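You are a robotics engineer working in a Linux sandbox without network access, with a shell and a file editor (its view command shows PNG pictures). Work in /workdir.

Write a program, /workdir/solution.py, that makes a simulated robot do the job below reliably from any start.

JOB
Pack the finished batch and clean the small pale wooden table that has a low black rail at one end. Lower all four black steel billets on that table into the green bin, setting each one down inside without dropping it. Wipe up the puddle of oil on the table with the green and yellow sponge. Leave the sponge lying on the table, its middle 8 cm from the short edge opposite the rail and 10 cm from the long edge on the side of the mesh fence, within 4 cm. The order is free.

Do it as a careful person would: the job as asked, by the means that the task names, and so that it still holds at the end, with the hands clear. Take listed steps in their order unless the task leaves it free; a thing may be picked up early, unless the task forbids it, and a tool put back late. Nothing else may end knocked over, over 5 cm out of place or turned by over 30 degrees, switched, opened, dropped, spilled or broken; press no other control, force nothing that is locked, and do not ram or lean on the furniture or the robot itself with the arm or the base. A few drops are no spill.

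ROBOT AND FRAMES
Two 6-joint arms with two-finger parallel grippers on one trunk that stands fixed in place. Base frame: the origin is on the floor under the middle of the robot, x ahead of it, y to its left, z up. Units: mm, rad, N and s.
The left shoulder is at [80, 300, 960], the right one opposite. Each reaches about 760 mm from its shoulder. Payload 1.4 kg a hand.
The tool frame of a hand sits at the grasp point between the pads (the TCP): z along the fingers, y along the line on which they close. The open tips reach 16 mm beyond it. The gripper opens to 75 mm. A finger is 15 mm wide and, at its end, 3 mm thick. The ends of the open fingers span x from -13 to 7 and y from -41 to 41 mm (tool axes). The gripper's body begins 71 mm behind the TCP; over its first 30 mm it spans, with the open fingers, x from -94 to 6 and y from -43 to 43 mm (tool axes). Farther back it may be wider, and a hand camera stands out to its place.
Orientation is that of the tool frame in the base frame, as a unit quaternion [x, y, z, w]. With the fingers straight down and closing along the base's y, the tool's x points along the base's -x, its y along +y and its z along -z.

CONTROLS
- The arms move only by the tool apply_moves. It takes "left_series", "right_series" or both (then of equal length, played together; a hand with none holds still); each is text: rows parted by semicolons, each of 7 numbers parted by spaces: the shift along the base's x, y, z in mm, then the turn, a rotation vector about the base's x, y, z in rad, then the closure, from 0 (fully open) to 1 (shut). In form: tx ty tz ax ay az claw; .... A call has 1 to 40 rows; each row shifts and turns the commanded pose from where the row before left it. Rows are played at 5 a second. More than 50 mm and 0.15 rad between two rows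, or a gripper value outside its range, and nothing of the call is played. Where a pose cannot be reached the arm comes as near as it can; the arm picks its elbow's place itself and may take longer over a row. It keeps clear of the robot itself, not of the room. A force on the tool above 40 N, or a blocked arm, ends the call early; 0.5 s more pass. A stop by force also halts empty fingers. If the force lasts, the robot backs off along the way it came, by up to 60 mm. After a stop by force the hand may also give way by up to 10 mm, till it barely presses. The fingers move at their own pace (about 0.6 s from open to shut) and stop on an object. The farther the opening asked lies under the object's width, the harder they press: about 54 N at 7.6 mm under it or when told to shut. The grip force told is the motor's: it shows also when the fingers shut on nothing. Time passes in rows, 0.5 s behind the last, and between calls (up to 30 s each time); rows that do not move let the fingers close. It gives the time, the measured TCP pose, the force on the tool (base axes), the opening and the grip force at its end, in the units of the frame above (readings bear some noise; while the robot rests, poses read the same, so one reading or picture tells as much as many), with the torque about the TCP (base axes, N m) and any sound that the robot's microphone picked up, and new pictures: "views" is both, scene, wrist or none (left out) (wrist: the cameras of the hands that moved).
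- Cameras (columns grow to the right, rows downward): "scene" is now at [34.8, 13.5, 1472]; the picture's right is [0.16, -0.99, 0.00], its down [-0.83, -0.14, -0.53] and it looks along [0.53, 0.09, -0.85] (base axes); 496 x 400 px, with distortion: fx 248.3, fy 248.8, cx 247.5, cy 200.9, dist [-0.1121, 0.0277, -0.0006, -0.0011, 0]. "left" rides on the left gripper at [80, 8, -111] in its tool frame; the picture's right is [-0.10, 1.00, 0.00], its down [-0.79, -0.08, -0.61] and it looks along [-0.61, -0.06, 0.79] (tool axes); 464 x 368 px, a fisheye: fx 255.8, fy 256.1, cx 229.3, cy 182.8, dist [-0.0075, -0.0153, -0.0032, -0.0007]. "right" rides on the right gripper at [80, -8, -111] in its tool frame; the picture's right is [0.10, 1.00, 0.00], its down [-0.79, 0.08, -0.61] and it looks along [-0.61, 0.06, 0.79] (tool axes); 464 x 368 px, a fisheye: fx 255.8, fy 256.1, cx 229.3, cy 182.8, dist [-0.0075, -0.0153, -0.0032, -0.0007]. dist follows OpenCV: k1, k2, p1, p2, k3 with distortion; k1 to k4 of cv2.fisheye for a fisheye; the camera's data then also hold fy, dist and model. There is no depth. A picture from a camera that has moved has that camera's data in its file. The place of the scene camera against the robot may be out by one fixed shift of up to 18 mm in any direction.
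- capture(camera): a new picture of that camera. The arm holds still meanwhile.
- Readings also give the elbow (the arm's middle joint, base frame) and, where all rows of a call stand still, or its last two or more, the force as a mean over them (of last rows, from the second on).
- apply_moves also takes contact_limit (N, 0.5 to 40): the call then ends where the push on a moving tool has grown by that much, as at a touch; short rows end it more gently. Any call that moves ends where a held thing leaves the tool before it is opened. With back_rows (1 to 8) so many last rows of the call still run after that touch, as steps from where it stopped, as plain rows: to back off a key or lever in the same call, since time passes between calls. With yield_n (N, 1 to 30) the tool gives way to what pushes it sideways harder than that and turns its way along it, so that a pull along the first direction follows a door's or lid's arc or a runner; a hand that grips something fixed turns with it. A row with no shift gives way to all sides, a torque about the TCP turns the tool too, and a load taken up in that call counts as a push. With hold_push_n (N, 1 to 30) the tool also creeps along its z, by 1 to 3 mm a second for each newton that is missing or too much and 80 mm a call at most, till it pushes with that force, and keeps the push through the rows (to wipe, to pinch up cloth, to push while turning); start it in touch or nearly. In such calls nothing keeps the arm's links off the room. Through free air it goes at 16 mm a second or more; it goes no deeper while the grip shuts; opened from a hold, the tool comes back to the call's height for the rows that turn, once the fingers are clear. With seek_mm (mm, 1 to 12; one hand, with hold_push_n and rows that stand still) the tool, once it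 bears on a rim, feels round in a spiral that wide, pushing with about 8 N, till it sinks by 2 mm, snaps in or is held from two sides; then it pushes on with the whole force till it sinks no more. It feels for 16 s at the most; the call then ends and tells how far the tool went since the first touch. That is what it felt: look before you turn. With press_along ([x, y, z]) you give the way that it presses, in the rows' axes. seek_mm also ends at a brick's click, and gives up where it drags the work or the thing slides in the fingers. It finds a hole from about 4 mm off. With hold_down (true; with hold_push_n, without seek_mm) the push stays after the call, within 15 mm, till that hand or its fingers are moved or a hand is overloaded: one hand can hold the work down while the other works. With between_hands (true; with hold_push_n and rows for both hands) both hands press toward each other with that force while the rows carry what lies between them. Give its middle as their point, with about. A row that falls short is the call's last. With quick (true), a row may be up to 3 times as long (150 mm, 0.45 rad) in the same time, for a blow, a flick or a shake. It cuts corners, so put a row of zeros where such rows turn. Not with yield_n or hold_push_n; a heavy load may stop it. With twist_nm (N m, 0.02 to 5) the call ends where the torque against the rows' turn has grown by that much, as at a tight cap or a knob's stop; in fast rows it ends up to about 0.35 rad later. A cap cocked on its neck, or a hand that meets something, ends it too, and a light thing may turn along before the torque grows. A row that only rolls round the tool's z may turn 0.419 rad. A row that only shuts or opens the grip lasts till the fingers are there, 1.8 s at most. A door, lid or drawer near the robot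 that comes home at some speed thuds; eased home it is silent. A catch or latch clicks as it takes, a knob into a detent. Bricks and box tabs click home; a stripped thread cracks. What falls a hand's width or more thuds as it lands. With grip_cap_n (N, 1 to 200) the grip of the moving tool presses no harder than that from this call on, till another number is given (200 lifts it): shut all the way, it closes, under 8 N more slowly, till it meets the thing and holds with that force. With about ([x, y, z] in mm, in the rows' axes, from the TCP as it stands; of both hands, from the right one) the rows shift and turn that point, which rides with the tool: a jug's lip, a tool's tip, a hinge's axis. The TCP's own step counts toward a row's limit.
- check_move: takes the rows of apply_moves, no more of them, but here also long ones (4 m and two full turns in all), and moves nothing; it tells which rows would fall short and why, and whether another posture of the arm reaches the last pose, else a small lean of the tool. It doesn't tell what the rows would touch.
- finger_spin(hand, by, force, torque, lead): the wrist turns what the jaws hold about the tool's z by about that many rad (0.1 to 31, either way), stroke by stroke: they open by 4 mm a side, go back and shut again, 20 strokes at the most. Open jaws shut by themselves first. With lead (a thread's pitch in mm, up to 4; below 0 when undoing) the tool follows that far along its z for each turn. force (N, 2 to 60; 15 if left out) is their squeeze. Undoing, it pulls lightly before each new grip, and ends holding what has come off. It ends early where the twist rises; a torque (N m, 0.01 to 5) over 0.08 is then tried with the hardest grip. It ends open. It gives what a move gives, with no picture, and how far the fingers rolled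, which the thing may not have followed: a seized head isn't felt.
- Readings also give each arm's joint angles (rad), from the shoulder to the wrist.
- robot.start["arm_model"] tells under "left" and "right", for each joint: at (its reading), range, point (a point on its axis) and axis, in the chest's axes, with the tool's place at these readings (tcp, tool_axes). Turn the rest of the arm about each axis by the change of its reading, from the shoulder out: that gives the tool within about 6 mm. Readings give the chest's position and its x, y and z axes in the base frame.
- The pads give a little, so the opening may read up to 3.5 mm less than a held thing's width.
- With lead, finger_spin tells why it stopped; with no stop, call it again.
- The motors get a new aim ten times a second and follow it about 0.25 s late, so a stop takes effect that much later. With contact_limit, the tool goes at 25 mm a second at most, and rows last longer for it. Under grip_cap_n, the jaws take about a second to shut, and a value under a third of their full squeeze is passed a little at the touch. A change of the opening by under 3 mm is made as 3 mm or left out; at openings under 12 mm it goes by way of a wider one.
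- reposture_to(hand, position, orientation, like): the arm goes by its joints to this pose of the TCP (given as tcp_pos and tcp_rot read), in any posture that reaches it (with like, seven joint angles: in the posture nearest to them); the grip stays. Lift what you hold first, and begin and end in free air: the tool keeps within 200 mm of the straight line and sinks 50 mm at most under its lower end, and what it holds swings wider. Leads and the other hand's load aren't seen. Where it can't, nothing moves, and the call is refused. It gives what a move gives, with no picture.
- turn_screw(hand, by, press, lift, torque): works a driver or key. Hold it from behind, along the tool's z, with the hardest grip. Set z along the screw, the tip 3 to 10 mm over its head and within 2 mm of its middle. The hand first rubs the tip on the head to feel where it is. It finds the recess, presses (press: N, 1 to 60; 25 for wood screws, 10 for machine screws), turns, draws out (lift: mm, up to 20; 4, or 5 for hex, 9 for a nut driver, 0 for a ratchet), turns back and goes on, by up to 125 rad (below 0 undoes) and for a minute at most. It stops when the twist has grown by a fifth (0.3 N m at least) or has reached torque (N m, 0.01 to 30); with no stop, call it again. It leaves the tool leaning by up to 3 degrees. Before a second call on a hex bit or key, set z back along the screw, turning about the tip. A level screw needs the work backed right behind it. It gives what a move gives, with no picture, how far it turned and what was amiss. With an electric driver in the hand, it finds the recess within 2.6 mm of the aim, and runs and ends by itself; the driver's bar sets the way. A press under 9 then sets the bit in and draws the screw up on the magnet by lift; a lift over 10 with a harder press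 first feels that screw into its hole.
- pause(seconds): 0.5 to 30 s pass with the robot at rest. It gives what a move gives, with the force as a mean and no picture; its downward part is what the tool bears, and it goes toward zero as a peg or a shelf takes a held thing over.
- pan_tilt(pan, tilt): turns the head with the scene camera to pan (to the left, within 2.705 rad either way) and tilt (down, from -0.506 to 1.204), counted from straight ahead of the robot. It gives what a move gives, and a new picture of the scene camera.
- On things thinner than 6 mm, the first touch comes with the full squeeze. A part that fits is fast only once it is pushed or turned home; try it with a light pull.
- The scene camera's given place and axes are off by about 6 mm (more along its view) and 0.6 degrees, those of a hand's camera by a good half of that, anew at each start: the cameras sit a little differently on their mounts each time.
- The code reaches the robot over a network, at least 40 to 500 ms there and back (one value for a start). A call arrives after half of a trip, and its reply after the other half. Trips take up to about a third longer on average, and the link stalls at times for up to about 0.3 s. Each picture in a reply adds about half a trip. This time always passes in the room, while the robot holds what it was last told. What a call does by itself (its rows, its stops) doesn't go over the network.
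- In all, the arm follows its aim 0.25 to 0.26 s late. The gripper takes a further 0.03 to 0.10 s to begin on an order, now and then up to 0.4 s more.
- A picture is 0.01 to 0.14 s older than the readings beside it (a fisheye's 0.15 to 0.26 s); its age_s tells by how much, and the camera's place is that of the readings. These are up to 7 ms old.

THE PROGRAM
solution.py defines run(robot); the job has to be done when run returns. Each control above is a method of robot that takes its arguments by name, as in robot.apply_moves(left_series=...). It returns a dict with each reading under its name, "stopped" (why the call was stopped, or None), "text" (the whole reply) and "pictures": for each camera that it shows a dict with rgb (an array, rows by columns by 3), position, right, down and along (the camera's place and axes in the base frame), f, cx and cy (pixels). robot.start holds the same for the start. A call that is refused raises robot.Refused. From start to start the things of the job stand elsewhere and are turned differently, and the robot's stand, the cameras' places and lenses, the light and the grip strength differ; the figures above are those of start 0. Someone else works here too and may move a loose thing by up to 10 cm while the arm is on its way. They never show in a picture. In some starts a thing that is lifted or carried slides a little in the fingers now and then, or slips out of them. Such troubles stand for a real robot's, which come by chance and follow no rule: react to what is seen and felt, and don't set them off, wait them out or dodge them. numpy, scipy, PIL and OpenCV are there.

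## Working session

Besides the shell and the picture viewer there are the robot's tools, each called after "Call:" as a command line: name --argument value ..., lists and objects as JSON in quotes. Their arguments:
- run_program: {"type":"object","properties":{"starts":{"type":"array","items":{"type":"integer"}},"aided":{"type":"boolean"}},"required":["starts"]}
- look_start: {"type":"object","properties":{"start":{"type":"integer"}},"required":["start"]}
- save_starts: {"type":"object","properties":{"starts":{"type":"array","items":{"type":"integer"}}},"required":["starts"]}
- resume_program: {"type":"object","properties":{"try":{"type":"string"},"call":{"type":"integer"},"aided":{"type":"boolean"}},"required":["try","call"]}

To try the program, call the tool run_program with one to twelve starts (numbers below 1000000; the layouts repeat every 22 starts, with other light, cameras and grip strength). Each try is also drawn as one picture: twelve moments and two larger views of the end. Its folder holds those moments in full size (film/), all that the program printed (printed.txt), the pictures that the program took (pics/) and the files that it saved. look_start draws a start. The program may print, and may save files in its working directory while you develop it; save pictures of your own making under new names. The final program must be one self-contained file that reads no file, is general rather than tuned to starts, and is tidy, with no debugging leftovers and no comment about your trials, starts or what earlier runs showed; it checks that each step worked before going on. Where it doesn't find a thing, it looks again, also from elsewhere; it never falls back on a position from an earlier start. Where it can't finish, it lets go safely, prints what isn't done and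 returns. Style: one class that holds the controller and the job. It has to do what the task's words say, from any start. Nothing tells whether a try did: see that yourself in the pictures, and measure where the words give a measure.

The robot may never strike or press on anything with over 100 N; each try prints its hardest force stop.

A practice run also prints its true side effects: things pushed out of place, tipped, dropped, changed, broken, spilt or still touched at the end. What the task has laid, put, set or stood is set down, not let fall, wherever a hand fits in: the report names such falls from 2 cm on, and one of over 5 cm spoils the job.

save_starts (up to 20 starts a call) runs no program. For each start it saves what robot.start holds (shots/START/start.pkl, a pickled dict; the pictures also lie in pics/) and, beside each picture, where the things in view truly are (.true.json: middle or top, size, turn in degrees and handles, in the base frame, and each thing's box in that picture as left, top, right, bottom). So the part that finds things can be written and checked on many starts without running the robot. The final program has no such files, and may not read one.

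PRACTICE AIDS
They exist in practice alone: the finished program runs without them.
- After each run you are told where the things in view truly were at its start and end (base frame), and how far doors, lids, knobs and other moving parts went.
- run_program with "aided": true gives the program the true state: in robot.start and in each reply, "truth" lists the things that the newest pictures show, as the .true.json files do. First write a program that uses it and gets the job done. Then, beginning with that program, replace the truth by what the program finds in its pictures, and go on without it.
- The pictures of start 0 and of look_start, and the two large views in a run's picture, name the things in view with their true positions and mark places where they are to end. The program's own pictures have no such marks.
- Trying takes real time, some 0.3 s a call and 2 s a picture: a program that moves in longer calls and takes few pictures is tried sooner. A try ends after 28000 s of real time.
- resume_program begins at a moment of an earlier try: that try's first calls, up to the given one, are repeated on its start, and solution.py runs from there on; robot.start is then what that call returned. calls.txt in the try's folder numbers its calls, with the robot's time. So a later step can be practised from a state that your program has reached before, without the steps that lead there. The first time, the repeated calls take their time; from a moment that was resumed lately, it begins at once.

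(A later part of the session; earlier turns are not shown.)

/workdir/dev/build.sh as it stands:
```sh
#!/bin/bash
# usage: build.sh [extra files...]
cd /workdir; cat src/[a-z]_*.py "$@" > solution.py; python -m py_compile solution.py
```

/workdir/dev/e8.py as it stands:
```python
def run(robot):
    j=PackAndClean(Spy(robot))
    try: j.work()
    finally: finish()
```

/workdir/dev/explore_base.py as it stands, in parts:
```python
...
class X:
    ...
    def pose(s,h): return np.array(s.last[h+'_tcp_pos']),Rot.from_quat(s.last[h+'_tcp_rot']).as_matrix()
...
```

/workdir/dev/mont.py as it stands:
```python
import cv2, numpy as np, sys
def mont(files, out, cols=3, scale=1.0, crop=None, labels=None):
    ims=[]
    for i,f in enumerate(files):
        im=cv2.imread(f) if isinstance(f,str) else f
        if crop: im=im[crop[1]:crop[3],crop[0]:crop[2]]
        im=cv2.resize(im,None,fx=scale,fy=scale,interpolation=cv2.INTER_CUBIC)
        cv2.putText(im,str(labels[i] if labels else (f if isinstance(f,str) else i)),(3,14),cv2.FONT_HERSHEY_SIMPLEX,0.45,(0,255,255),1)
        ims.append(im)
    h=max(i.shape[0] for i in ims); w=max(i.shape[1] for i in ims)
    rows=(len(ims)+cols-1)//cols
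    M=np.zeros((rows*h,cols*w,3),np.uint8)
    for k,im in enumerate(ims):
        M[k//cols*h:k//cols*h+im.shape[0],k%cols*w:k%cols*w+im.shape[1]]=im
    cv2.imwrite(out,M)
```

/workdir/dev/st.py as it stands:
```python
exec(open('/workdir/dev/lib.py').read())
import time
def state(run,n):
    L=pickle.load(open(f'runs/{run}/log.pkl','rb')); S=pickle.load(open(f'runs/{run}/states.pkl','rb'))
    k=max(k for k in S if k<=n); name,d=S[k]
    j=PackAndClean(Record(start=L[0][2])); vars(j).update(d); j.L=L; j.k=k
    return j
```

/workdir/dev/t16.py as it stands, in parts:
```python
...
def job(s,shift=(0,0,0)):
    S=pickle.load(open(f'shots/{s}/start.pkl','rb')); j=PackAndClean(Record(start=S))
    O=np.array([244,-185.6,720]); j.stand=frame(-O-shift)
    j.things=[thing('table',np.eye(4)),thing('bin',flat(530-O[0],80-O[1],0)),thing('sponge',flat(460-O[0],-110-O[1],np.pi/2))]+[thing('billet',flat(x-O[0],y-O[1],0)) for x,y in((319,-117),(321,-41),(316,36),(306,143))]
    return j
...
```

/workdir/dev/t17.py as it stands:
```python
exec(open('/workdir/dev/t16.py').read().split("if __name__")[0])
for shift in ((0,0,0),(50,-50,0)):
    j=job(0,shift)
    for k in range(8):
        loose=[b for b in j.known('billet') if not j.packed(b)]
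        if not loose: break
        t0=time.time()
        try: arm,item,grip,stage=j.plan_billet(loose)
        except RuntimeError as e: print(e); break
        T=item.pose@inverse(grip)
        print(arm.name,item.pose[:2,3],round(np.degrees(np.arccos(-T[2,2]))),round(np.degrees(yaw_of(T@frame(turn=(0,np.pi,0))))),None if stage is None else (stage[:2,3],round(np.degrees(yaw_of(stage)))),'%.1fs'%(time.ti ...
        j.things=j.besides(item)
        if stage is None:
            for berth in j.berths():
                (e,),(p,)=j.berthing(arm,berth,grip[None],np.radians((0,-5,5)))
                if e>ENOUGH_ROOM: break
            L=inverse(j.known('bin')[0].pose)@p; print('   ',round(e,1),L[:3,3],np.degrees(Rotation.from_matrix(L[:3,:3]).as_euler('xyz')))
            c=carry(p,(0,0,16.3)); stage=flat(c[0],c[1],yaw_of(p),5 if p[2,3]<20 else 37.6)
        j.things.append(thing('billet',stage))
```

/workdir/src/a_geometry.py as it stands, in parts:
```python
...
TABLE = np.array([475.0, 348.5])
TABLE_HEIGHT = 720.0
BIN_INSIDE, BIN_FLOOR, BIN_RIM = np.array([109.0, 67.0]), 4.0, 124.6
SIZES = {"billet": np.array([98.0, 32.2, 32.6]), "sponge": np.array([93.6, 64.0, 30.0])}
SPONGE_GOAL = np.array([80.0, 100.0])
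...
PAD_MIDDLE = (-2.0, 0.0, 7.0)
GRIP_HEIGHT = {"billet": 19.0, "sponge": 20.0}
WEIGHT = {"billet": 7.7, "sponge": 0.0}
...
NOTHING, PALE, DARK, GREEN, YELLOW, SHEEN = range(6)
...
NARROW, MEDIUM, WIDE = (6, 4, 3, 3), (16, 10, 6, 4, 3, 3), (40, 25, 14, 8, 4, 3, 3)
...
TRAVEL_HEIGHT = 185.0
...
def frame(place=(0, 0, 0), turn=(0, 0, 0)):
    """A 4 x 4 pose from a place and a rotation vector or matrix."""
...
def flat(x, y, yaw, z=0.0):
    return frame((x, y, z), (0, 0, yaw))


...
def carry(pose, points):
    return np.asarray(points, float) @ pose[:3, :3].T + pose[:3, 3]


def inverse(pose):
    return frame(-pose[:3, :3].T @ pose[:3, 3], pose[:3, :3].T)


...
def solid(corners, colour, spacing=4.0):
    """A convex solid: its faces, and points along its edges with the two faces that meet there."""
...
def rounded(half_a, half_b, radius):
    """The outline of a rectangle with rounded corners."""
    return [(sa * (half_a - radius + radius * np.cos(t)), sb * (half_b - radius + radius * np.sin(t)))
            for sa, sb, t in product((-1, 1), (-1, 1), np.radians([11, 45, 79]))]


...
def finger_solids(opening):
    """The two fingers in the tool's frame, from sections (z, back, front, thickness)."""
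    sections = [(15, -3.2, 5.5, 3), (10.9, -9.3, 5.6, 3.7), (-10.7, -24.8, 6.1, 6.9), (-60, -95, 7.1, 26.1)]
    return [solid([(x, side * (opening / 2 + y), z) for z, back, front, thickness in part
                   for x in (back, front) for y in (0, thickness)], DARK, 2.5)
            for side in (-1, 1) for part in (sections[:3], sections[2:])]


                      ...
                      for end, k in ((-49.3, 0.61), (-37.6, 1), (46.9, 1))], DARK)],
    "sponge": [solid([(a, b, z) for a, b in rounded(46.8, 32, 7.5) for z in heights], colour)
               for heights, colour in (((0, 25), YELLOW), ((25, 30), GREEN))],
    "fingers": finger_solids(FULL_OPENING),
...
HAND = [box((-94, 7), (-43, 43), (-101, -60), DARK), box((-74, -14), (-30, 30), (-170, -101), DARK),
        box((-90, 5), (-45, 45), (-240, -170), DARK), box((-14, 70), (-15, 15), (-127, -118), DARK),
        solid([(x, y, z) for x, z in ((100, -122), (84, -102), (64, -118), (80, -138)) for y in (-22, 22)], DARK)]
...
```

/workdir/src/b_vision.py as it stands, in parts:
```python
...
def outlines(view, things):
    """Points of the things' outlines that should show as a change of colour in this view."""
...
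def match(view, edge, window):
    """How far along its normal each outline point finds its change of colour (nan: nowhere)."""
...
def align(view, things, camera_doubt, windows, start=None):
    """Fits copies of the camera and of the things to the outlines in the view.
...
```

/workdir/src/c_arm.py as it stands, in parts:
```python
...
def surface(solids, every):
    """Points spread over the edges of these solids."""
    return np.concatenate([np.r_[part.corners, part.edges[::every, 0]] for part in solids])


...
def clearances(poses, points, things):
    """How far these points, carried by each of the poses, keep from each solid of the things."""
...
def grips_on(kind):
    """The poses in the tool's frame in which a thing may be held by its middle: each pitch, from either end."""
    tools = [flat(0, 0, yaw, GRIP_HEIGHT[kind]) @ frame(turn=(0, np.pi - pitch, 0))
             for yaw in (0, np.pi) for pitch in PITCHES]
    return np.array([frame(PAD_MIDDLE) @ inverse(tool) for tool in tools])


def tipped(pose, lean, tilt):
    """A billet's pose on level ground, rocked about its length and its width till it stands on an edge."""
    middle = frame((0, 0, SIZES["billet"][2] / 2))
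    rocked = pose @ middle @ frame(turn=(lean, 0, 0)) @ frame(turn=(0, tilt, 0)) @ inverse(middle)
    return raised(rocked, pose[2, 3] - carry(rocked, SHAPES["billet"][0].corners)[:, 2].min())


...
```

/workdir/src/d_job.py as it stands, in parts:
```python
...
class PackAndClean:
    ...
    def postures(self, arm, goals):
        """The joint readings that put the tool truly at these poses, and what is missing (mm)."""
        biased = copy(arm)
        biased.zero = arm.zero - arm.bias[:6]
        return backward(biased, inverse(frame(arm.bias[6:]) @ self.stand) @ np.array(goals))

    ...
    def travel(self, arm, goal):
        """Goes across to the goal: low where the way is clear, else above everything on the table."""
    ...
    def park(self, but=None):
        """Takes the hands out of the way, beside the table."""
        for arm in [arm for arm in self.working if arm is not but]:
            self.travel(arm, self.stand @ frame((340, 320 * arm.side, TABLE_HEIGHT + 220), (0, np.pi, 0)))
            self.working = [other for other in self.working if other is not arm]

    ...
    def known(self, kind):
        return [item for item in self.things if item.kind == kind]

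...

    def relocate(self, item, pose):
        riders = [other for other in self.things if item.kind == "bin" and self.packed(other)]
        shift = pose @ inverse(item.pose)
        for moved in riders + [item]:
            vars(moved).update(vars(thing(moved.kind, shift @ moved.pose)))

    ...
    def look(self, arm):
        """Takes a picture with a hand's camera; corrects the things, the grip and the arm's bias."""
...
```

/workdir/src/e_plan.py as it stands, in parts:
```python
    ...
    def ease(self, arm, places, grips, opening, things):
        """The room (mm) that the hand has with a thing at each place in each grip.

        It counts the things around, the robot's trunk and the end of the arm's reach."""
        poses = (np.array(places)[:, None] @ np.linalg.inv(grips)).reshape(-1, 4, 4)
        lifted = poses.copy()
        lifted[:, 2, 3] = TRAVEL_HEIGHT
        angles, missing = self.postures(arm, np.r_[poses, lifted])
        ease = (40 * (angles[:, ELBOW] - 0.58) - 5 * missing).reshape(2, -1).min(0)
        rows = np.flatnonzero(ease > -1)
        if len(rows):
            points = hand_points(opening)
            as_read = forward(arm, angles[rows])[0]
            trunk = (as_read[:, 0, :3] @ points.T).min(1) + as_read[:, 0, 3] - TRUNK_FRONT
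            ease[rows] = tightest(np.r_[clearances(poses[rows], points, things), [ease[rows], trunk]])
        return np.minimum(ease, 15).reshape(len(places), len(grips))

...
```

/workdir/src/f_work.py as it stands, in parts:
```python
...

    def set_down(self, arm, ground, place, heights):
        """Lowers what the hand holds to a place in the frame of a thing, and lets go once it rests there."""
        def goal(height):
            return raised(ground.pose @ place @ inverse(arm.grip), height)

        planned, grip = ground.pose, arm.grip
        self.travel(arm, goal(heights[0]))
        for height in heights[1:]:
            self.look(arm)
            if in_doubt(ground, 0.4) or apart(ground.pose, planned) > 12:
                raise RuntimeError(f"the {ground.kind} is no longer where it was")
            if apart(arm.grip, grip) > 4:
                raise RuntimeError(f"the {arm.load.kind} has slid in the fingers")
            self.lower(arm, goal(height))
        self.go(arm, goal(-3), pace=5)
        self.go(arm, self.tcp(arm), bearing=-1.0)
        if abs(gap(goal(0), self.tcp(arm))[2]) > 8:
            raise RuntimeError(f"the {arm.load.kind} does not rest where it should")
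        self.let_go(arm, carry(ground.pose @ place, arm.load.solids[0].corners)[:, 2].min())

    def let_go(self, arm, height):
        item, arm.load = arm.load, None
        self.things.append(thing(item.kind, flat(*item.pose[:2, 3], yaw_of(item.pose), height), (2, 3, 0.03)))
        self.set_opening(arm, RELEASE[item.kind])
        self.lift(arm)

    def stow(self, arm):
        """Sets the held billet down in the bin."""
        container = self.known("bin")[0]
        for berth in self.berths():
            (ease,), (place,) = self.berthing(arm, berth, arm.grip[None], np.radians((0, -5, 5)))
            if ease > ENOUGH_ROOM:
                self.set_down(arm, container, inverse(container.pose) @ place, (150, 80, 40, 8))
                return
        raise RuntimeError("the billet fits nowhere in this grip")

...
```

```bash
cd /workdir && cat > dev/t25.py <<'EOF'
exec(open('/workdir/dev/t16.py').read().split("if __name__")[0])
np.set_printoptions(precision=2)
j=job(0,(50,-50,0)); a=j.arms[0]; B=j.known('bin')[0]; j.things=[j.things[0],B]
print(a.limits.T)
def detail(arm,T):
    F=finger_solids(45)
    out=[('tip',[F[0],F[2]]),('fbase',[F[1],F[3]])]+list(zip(('body','motor','wrist','stalk','cam'),[[h] for h in HAND]))
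    return ' '.join('%s %.1f'%(n,clearances(T[None],surface(s,1),j.things).min()) for n,s in out)
for p in (36,40,44,48,52):
    G=frame(PAD_MIDDLE)@inverse(flat(6,0,0,21)@frame(turn=(0,np.pi-np.radians(p),0)))
    T=tipped(B.pose@flat(53,28.5,0,4),np.radians(12),0)@inverse(G); U=T.copy(); U[2,3]=185
    q,m=j.postures(a,[T,U]); print(p,q[0],m[0].round(1),'|',q[1],m[1].round(1),detail(a,T))
EOF
python dev/t25.py
```

```text
[[-2.5  -1.46  0.55 -1.46  0.11 -1.98]
 [ 2.94  1.98  2.97  1.46  3.03  1.98]]
36 [0.5  1.4  0.55 0.63 2.01 0.29] 8.3 | [0.5  1.12 0.55 0.84 2.   0.26] 21.2 tip 12.9 fbase 4.8 body 10.3 motor 33.8 wrist 28.5 stalk 31.0 cam 9.7
40 [0.5  1.41 0.55 0.6  2.04 0.29] 0.3 | [0.5  1.12 0.55 0.81 2.03 0.26] 12.8 tip 12.9 fbase 4.0 body 9.4 motor 32.8 wrist 26.9 stalk 26.7 cam 6.9
44 [0.51 1.31 0.8  0.39 2.06 0.26] 0.0 | [0.51 1.13 0.55 0.79 2.06 0.25] 4.3 tip 12.9 fbase 3.1 body 8.6 motor 31.8 wrist 27.0 stalk 23.1 cam 5.0
48 [0.52 1.24 0.97 0.21 2.08 0.23] 0.0 | [0.52 1.06 0.71 0.66 2.08 0.23] 0.0 tip 12.9 fbase 2.2 body 7.7 motor 30.6 wrist 17.2 stalk 20.2 cam 3.9
52 [0.53 1.2  1.1  0.04 2.1  0.19] 0.0 | [0.53 0.96 0.92 0.45 2.1  0.19] 0.0 tip 12.8 fbase 1.3 body 6.7 motor 29.3 wrist 7.4 stalk 18.1 cam 3.3
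```

```bash
cd /workdir && cat > dev/sub.py <<'EOF'
def sub(path, old, new):
    path='/workdir/'+path; s=open(path).read(); assert s.count(old)==1,(path,old,s.count(old)); open(path,'w').write(s.replace(old,new))
EOF
python - <<'EOF'
import sys; sys.path.insert(0,'/workdir/dev')
from sub import sub
sub('src/a_geometry.py','GRIP_HEIGHT = {"billet": 19.0, "sponge": 20.0}','GRIP_POINT = {"billet": (4.0, 0.0, 20.0), "sponge": (0.0, 0.0, 20.0)}')
sub('src/c_arm.py','flat(0, 0, yaw, GRIP_HEIGHT[kind]) @ frame(turn=(0, np.pi - pitch, 0))','flat(0, 0, yaw) @ frame(GRIP_POINT[kind], (0, np.pi - pitch, 0))')
sub('src/e_plan.py','lifted[:, 2, 3] = TRAVEL_HEIGHT','lifted[:, 2, 3] = BIN_RIM')
sub('src/d_job.py','''            self.travel(arm, self.stand @ frame((340, 320 * arm.side, TABLE_HEIGHT + 220), (0, np.pi, 0)))
''','''            middle = carry(inverse(self.stand), (*TABLE / 2, 0))[1] if self.things else 0
            aside = max(320, arm.side * middle + 360 * bool(self.things))
            self.travel(arm, self.stand @ frame((320, arm.side * aside, TABLE_HEIGHT + 220), (0, np.pi, 0)))
''')
EOF
python dev/t17.py; grep -n -B12 -A6 'raised' runs/015_start3/notes.txt | cut -c1-220 | head -40
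```

```text
left [ 77.  144.6] 16 0 (array([ 77. , 144.6]), 45) 3.2s
left [ 77.  144.6] 32 45 None 1.1s
    6.9 [53.  33.   6.6] [16.  0.  0.]
left [75.  68.6] 24 0 None 1.0s
    4.6 [ 53.  -31.9   5.8] [-12.   0.   0.]
left [ 62.  328.6] 8 0 None 1.1s
    5.9 [-53.   31.9   5.8] [12.  0.  0.]
left [ 72.  221.6] 8 0 None 1.0s
    5.6 [-53.  -31.9   5.8] [-12.   0.   0.]
left [ 77.  144.6] 48 0 None 1.0s
    1.7 [53.  33.   6.6] [16.  0.  0.]
left [ 72.  221.6] 40 0 None 1.0s
    1.8 [ 53.  -31.9   5.8] [-12.   0.   0.]
left [ 62.  328.6] 24 0 None 1.0s
    2.0 [-53.   31.9   5.8] [12.  0.  0.]
left [75.  68.6] 44 0 (array([ 75. , 138.6]), 0) 4.4s
left [ 75.  138.6] 16 0 None 1.0s
    3.6 [-53.  -31.9   5.8] [-12.   0.   0.]
203->> use_sponge
204->> pick
205-152 go l [ 90.4 502.7 196.4] [0.  0.  0.6] off [1.7 0.9 3.7] [-0.2 -0.4 -0.3] F [5.1 0.2 0.7] op 44.9 el 1.93 t 309.3
206-153 go r [ 70. 174. 205.] [ 5.7  0.  -0. ] off [2.  0.5 2.8] [-0.  -0.5  0.3] F [-2.7 -1.3 -0.8] op 74.9 el 1.36 t 313.6
207-154 look r [ 71.6 174.2 207.6] [ 6.3 -0.1  0.2] d [-0.3 -0.4 -0.1] [-0.1 -0.1 -0.1] sd [1.  1.4 0.6] tab139/99 bin96/76 spo56/98 bil3/77 bil10/96 bil1/99 0.4s
208-155 go r [216.9  68.3 123.6] [44.   0.  89.8] off [0.9 0.6 2.1] [ 0.1 -0.2  0. ] F [-2.1 -1.1  3. ] op 74.9 el 1.67 t 320.8
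209-156 look r [216.4  64.5 127.2] [43.7 -0.3 89.7] d [-1.4 -4.4  1.5] [-0.4 -0.1 -0.1] sd [1.1 0.8 0.6] tab85/74 bin187/94 spo57/94 0.2s
210-157 go r [217.1  68.3 123.2] [44.   0.  89.8] off [ 1.3 -0.5 -0.5] [ 0.3 -0.2 -0.1] F [-3.4 -0.4  0.7] op 74.9 el 1.67 t 323.2
211-158 go r [217.1  68.3  58.6] [44.   0.  89.8] off [-0.   0.5  0.4] [ 0.1  0.2 -0.2] F [ 0.9 -0.5  0.9] op 74.9 el 1.75 t 326.3
212-159 look r [216.2  70.9  58.8] [43.8  0.1 89.5] d [-0.9  2.  -0.2] [-0.3 -0.1 -0.1] sd [0.9 0.2 0.3] tab104/85 bin90/99 spo73/78 0.4s
213-160 go r [217.4  69.9  23.6] [44.   0.  89.9] off [-1.  -0.4 -0.9] [ 0.   0.1 -0.1] F [-1.2  0.4  2.5] op 74.9 el 1.76 t 329.1
214-161 look r [214.9  70.5  23.5] [43.9 -0.1 90. ] d [-1.4  1.   0.7] [-0.1 -0.3  0.3] sd [1.1 0.5 0.5] tab110/84 bin35/93 spo40/79 2.6s
215:  !! pick raised: RuntimeError('the sponge is no longer where it was')
216:  !! use_sponge raised: RuntimeError('the sponge is no longer where it was')
217->> recover
218-163 go r [  97.2 -137.2  196.4] [0.  0.  0.6] off [-0.   1.9  0.2] [0.1 0.2 0.6] F [-1.1  0.8 -0.6] op 74.9 el 1.80 t 340.4
219-SURVEY 164 oil 479 tab68/99 bin101/87 spo28/95 bil13/98 bil13/99 bil5/99 bil4/99 
220-  truth let(338,232,20|0,0) bin(286,265,62|0,0) let(339,299,20|0,0) let(234,298,20|0,0) let(234,232,20|0,0) nge(215,75,16|None,None) 
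221-  model bin(287,265,0|0) spo(215,79,0|-88) bil(343,300,3|0) bil(341,231,3|0) bil(236,298,3|0) bil(234,232,3|0)
222->> use_sponge
```

```bash
cd /workdir && python - <<'EOF'
import sys; sys.path.insert(0,'dev')
from mont import mont
import cv2,re
f=[]
for run,ns in (('015_start3',(159,161)),('014_start0',(11,13))):
    for n in ns: f.append(cv2.imread(f'runs/{run}/v{n:03d}.jpg')[40:340,180:520])
mont(f,'dev/m0.png',2,2.0)
EOF
```

```text
(no output)
```

View /workdir/dev/m0.png

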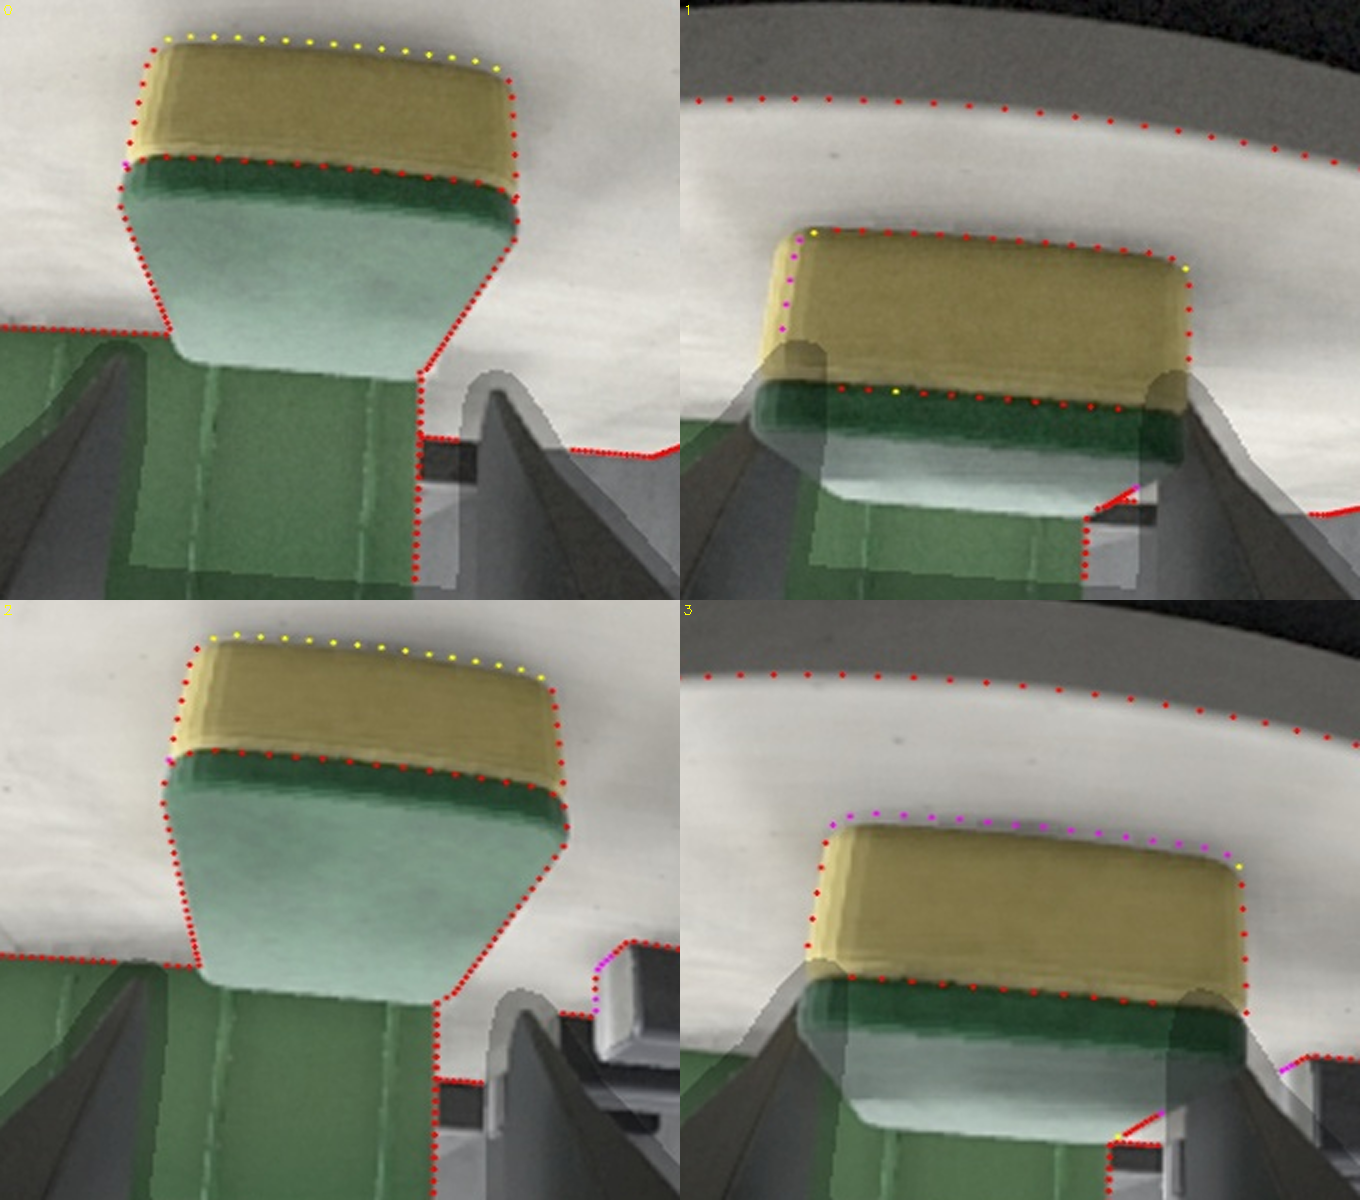

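```bash
cd /workdir && cat > dev/t26.py <<'EOF'
exec(open('/workdir/dev/st.py').read())
views=[]
for run,ns in (('015_start3',(156,159,161)),('014_start0',(9,11,13)),('013_start0',(7,9,11,13))):
    for n in ns:
        j=state(run,n); a=j.arms[1]
        j.robot=Record(capture=lambda camera: j.L[j.k][2])
        try: v=j.look(a)
        except Exception as e: print(e); continue
        views.append((v,j.things))
def score(lo,mid,top,hx,hy):
    sol=[solid([(a, b, z) for a, b in rounded(hx,hy, 7.5) for z in heights], colour) for heights, colour in (((lo, mid), YELLOW), ((mid, top), GREEN))]
    out=[]
    for v,things in views:
        T=[copy(t) for t in things]
        for t in T:
            if t.kind=='sponge': t.solids=sol; t.doubt=np.diag([4,4,.001]); t.pose=flat(216,75.6,np.pi/2)
        f=align(v,T,np.diag(np.square([1.5,1.5,1,.005,.005,.005])),MEDIUM)
        e=outlines(f.view,f.things); m=match(f.view,e,4); k=[i for i,t in enumerate(T) if t.kind=='sponge'][0]
        m=np.minimum(np.nan_to_num(abs(m[e.owner==k]),nan=3),3); out.append(np.mean(m))
    return np.mean(out)
p=np.array([1.5,25,30,46.8,32]); best=score(*p); print(score(0,25,30,46.8,32),best)
for step in (1,0.5,0.5):
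    for i in range(5):
        for d in (step,-step):
            q=p.copy(); q[i]+=d; s=score(*q)
            if s<best: p,best=q,s; break
    print(p,round(best,3))
EOF
python dev/t26.py
```

```text
0.6666974575038005 0.4527010933870178
[ 1.5 25.  31.  46.8 32. ] 0.433
[ 1.5 25.  30.5 47.3 32. ] 0.415
[ 1.5 25.  30.5 47.3 32. ] 0.415
```

```bash
cd /workdir && python - <<'EOF'
import sys; sys.path.insert(0,'/workdir/dev')
from sub import sub
sub('src/a_geometry.py','rounded(46.8, 32, 7.5)','rounded(47.2, 32, 7.5)')
sub('src/a_geometry.py','(((0, 25), YELLOW), ((25, 30), GREEN))','(((1.5, 25), YELLOW), ((25, 30.5), GREEN))')
sub('src/a_geometry.py','np.array([93.6, 64.0, 30.0])','np.array([94.4, 64.0, 30.5])')
sub('src/d_job.py','''    def relocate(self, item, pose):
''','''    def relocate(self, item, pose):
        """Puts a thing where it was found anew, with what is packed in it."""
        if item.kind == "sponge" and pose[:3, 0] @ item.pose[:3, 0] < 0:
            pose = pose @ flat(0, 0, np.pi)
''')
sub('src/f_work.py','''        self.let_go(arm, carry(ground.pose @ place, arm.load.solids[0].corners)[:, 2].min())
''','''        self.let_go(arm, level)
''')
sub('src/f_work.py','''    def set_down(self, arm, ground, place, heights):
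        """Lowers what the hand holds to a place in the frame of a thing, and lets go once it rests there."""
''','''    def set_down(self, arm, ground, place, heights, level=0.0):
        """Lowers what the hand holds to a place in the frame of a thing, and lets go once it rests there."""
''')
sub('src/f_work.py','''                self.set_down(arm, container, inverse(container.pose) @ place, (150, 80, 40, 8))
''','''                level = BIN_FLOOR + SIZES["billet"][2] * bool(berth[1])
                self.set_down(arm, container, inverse(container.pose) @ place, (145, 80, 40, 8), level)
''')
EOF
dev/build.sh dev/hooks.py dev/e8.py
```

```text
(no output)
```

Call:
run_program --starts '[21,4,5,6]' --aided true

```text
start 21: the program ran to its end; ended at 333 s after 154 calls; force stops 0; side effects: none; picture: runs/016_start21/film.png
truly, at the start (base frame, mm): ground steel billet middle [369.0, -167.0, 736.0], turned 90.0 degrees; pass bin middle [580.0, 30.0, 782.0], turned 90.0 degrees; ground steel billet middle [371.0, -91.0, 736.0], turned 90.0 degrees; ground steel billet middle [366.0, -14.0, 736.0], turned 90.0 degrees; ground steel billet middle [356.0, 93.0, 736.0], turned 90.0 degrees; sponge middle [510.0, -160.0, 736.0]; billet table top [505.0, -62.0, 720.0], turned 90.0 degrees; spare clamp jaw middle [631.0, -522.0, 1141.0], turned 88.0 degrees; crumpled white rag middle [658.0, -575.0, 1040.0], its own corners [[695.0, -623.0, 1012.0], [704.0, -561.0, 1016.0], [634.0, -548.0, 1012.0], [623.0, -591.0, 1018.0]], 43% lying open; spare clamp jaw middle [642.0, -610.0, 1152.0], turned 125.0 degrees
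truly, at the end (base frame, mm): ground steel billet middle [527.0, -3.0, 740.0], turned 90.0 degrees; pass bin middle [580.0, 30.0, 782.0], turned 90.0 degrees; ground steel billet middle [641.0, -2.0, 740.0], turned 90.0 degrees; ground steel billet middle [636.0, 63.0, 740.0], turned 90.0 degrees; ground steel billet middle [532.0, 59.0, 740.0], turned 90.0 degrees; sponge middle [372.0, -133.0, 736.0]; billet table top [505.0, -62.0, 720.0], turned 90.0 degrees; short T-handle hex key middle [681.0, -508.0, 902.0], turned 125.0 degrees; spare clamp jaw middle [631.0, -522.0, 1141.0], turned 88.0 degrees; crumpled white rag middle [658.0, -575.0, 1040.0], its own corners [[695.0, -623.0, 1012.0], [704.0, -561.0, 1016.0], [634.0, -548.0, 1012.0], [623.0, -591.0, 1018.0]], 43% lying open; spare clamp jaw middle [661.0, -565.0, 1156.0], turned 98.0 degrees; spare clamp jaw middle [642.0, -610.0, 1152.0], turned 125.0 degrees; bent T-handle hex key middle [737.0, -510.0, 872.0], turned 110.0 degrees

start 4: the program ran to its end; ended at 336 s after 157 calls; force stops 0; side effects: none; picture: runs/016_start4/film.png
truly, at the start (base frame, mm): ground steel billet middle [319.0, -117.0, 736.0], turned 90.0 degrees; pass bin middle [530.0, 80.0, 782.0], turned 90.0 degrees; ground steel billet middle [321.0, -41.0, 736.0], turned 90.0 degrees; ground steel billet middle [316.0, 36.0, 736.0], turned 90.0 degrees; ground steel billet middle [306.0, 143.0, 736.0], turned 90.0 degrees; sponge middle [460.0, -110.0, 736.0]; billet table top [455.0, -12.0, 720.0], turned 90.0 degrees; short T-handle hex key middle [631.0, -458.0, 902.0], turned 125.0 degrees; bent T-handle hex key middle [687.0, -460.0, 872.0], turned 110.0 degrees; crumpled white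 rag middle [608.0, -525.0, 1040.0], its own corners [[645.0, -573.0, 1012.0], [654.0, -511.0, 1016.0], [584.0, -498.0, 1012.0], [573.0, -541.0, 1018.0]], 43% lying open; spare clamp jaw middle [581.0, -472.0, 1141.0], turned 88.0 degrees; long T-handle hex key middle [759.0, -453.0, 827.0], turned 102.0 degrees; spare clamp jaw middle [611.0, -515.0, 1156.0], turned 98.0 degrees; spare clamp jaw middle [592.0, -560.0, 1152.0], turned 125.0 degrees
truly, at the end (base frame, mm): ground steel billet middle [587.0, 114.0, 740.0], turned 90.0 degrees; pass bin middle [530.0, 80.0, 782.0], turned 90.0 degrees; ground steel billet middle [581.0, 46.0, 740.0], turned 90.0 degrees; ground steel billet middle [479.0, 111.0, 740.0], turned 89.0 degrees; ground steel billet middle [477.0, 48.0, 740.0], turned 90.0 degrees; sponge middle [321.0, -84.0, 736.0]; billet table top [455.0, -12.0, 720.0], turned 90.0 degrees; short T-handle hex key middle [631.0, -458.0, 902.0], turned 125.0 degrees; crumpled white rag middle [608.0, -525.0, 1040.0], its own corners [[645.0, -573.0, 1012.0], [654.0, -511.0, 1016.0], [584.0, -498.0, 1012.0], [573.0, -541.0, 1018.0]], 43% lying open; spare clamp jaw middle [581.0, -472.0, 1141.0], turned 88.0 degrees; bent T-handle hex key middle [687.0, -460.0, 872.0], turned 110.0 degrees; spare clamp jaw middle [611.0, -515.0, 1156.0], turned 98.0 degrees; spare clamp jaw middle [592.0, -560.0, 1152.0], turned 125.0 degrees

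start 5: the program ran to its end; ended at 386 s after 184 calls; force stops 0; side effects: none; picture: runs/016_start5/film.png
truly, at the start (base frame, mm): ground steel billet middle [319.0, -117.0, 736.0], turned 90.0 degrees; pass bin middle [530.0, 80.0, 782.0], turned 90.0 degrees; ground steel billet middle [321.0, -41.0, 736.0], turned 90.0 degrees; ground steel billet middle [316.0, 36.0, 736.0], turned 90.0 degrees; ground steel billet middle [306.0, 143.0, 736.0], turned 90.0 degrees; sponge middle [460.0, -110.0, 736.0]; billet table top [455.0, -12.0, 720.0], turned 90.0 degrees; short T-handle hex key middle [631.0, -458.0, 902.0], turned 125.0 degrees; bent T-handle hex key middle [687.0, -460.0, 872.0], turned 110.0 degrees; crumpled white rag middle [608.0, -525.0, 1040.0], its own corners [[645.0, -573.0, 1012.0], [654.0, -511.0, 1016.0], [584.0, -498.0, 1012.0], [573.0, -541.0, 1018.0]], 43% lying open; spare clamp jaw middle [581.0, -472.0, 1141.0], turned 88.0 degrees; long T-handle hex key middle [759.0, -453.0, 827.0], turned 102.0 degrees; spare clamp jaw middle [611.0, -515.0, 1156.0], turned 98.0 degrees; spare clamp jaw middle [592.0, -560.0, 1152.0], turned 125.0 degrees
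truly, at the end (base frame, mm): ground steel billet middle [582.0, 48.0, 740.0], turned 90.0 degrees; pass bin middle [530.0, 80.0, 782.0], turned 90.0 degrees; ground steel billet middle [584.0, 113.0, 740.0], turned -91.0 degrees; ground steel billet middle [482.0, 47.0, 740.0], turned 91.0 degrees; ground steel billet middle [479.0, 111.0, 740.0], turned 90.0 degrees; sponge middle [322.0, -86.0, 736.0]; billet table top [455.0, -12.0, 720.0], turned 90.0 degrees; short T-handle hex key middle [631.0, -458.0, 902.0], turned 125.0 degrees; crumpled white rag middle [608.0, -525.0, 1040.0], its own corners [[645.0, -573.0, 1012.0], [654.0, -511.0, 1016.0], [584.0, -498.0, 1012.0], [573.0, -541.0, 1018.0]], 43% lying open; spare clamp jaw middle [581.0, -472.0, 1141.0], turned 88.0 degrees; bent T-handle hex key middle [687.0, -460.0, 872.0], turned 110.0 degrees; spare clamp jaw middle [611.0, -515.0, 1156.0], turned 98.0 degrees; spare clamp jaw middle [592.0, -560.0, 1152.0], turned 125.0 degrees

start 6: the program ran to its end; ended at 535 s after 240 calls; force stops 0; side effects: sponge tipped; sponge on the floor; sponge was dropped, not set down; sponge was laid on the spill, not wiped over it; picture: runs/016_start6/film.png
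truly, at the start (base frame, mm): ground steel billet middle [319.0, -117.0, 736.0], turned 90.0 degrees; pass bin middle [530.0, 80.0, 782.0], turned 90.0 degrees; ground steel billet middle [321.0, -41.0, 736.0], turned 90.0 degrees; ground steel billet middle [316.0, 36.0, 736.0], turned 90.0 degrees; ground steel billet middle [306.0, 143.0, 736.0], turned 90.0 degrees; sponge middle [460.0, -110.0, 736.0]; billet table top [455.0, -12.0, 720.0], turned 90.0 degrees; short T-handle hex key middle [631.0, -458.0, 902.0], turned 125.0 degrees; bent T-handle hex key middle [687.0, -460.0, 872.0], turned 110.0 degrees; crumpled white rag middle [608.0, -525.0, 1040.0], its own corners [[645.0, -573.0, 1012.0], [654.0, -511.0, 1016.0], [584.0, -498.0, 1012.0], [573.0, -541.0, 1018.0]], 43% lying open; spare clamp jaw middle [581.0, -472.0, 1141.0], turned 88.0 degrees; long T-handle hex key middle [759.0, -453.0, 827.0], turned 102.0 degrees; spare clamp jaw middle [611.0, -515.0, 1156.0], turned 98.0 degrees; spare clamp jaw middle [592.0, -560.0, 1152.0], turned 125.0 degrees
truly, at the end (base frame, mm): ground steel billet middle [582.0, 48.0, 740.0], turned 90.0 degrees; pass bin middle [530.0, 80.0, 782.0], turned 90.0 degrees; ground steel billet middle [589.0, 114.0, 740.0], turned 91.0 degrees; ground steel billet middle [478.0, 112.0, 740.0], turned 90.0 degrees; ground steel billet middle [476.0, 48.0, 740.0], turned 90.0 degrees; sponge middle [221.0, -389.0, 16.0]; billet table top [455.0, -12.0, 720.0], turned 90.0 degrees; short T-handle hex key middle [631.0, -458.0, 902.0], turned 125.0 degrees; spare clamp jaw middle [581.0, -472.0, 1141.0], turned 88.0 degrees; crumpled white rag middle [608.0, -525.0, 1040.0], its own corners [[645.0, -573.0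, 1012.0], [654.0, -511.0, 1016.0], [584.0, -498.0, 1012.0], [573.0, -541.0, 1018.0]], 43% lying open; spare clamp jaw middle [611.0, -515.0, 1156.0], turned 98.0 degrees; bent T-handle hex key middle [687.0, -460.0, 872.0], turned 110.0 degrees; spare clamp jaw middle [592.0, -560.0, 1152.0], turned 125.0 degrees
Setback: right hand: stopped in row 3 (right hand): the held thing left the tool; the commanded pose is now the measured one.
Not done: not found: sponge.
```

```bash
cd /workdir && ls && ls runs | tail -12 && wc -l src/*.py dev/*.py
```

```text
__pycache__
dev
pics
runs
shots
solution.py
src
start0
012_start0
012_start1
012_start2
013_start0
014_start0
015_start0
015_start21
015_start3
016_start21
016_start4
016_start5
016_start6
   193 src/a_geometry.py
   307 src/b_vision.py
   118 src/c_arm.py
   291 src/d_job.py
   117 src/e_plan.py
   185 src/f_work.py
    42 dev/cam.py
    44 dev/e1.py
    16 dev/e2.py
    21 dev/e3.py
    13 dev/e4.py
    31 dev/e5.py
    16 dev/e6.py
    42 dev/e7.py
     4 dev/e8.py
    29 dev/explore_base.py
    88 dev/hooks.py
    28 dev/kin.py
    25 dev/lib.py
     4 dev/main.py
    15 dev/mont.py
     5 dev/show.py
     7 dev/st.py
     2 dev/sub.py
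    14 dev/t1.py
    18 dev/t10.py
    27 dev/t11.py
    19 dev/t12.py
    11 dev/t13.py
     8 dev/t14.py
    18 dev/t15.py
    21 dev/t16.py
    19 dev/t17.py
    13 dev/t18.py
     8 dev/t19.py
    28 dev/t2.py
    19 dev/t20.py
    12 dev/t21.py
     9 dev/t22.py
     6 dev/t23.py
    13 dev/t24.py
    12 dev/t25.py
    27 dev/t26.py
    16 dev/t3.py
    18 dev/t4.py
    18 dev/t5.py
    54 dev/t6.py
    38 dev/t7.py
    15 dev/t8.py
    48 dev/t9.py
  2152 total
```

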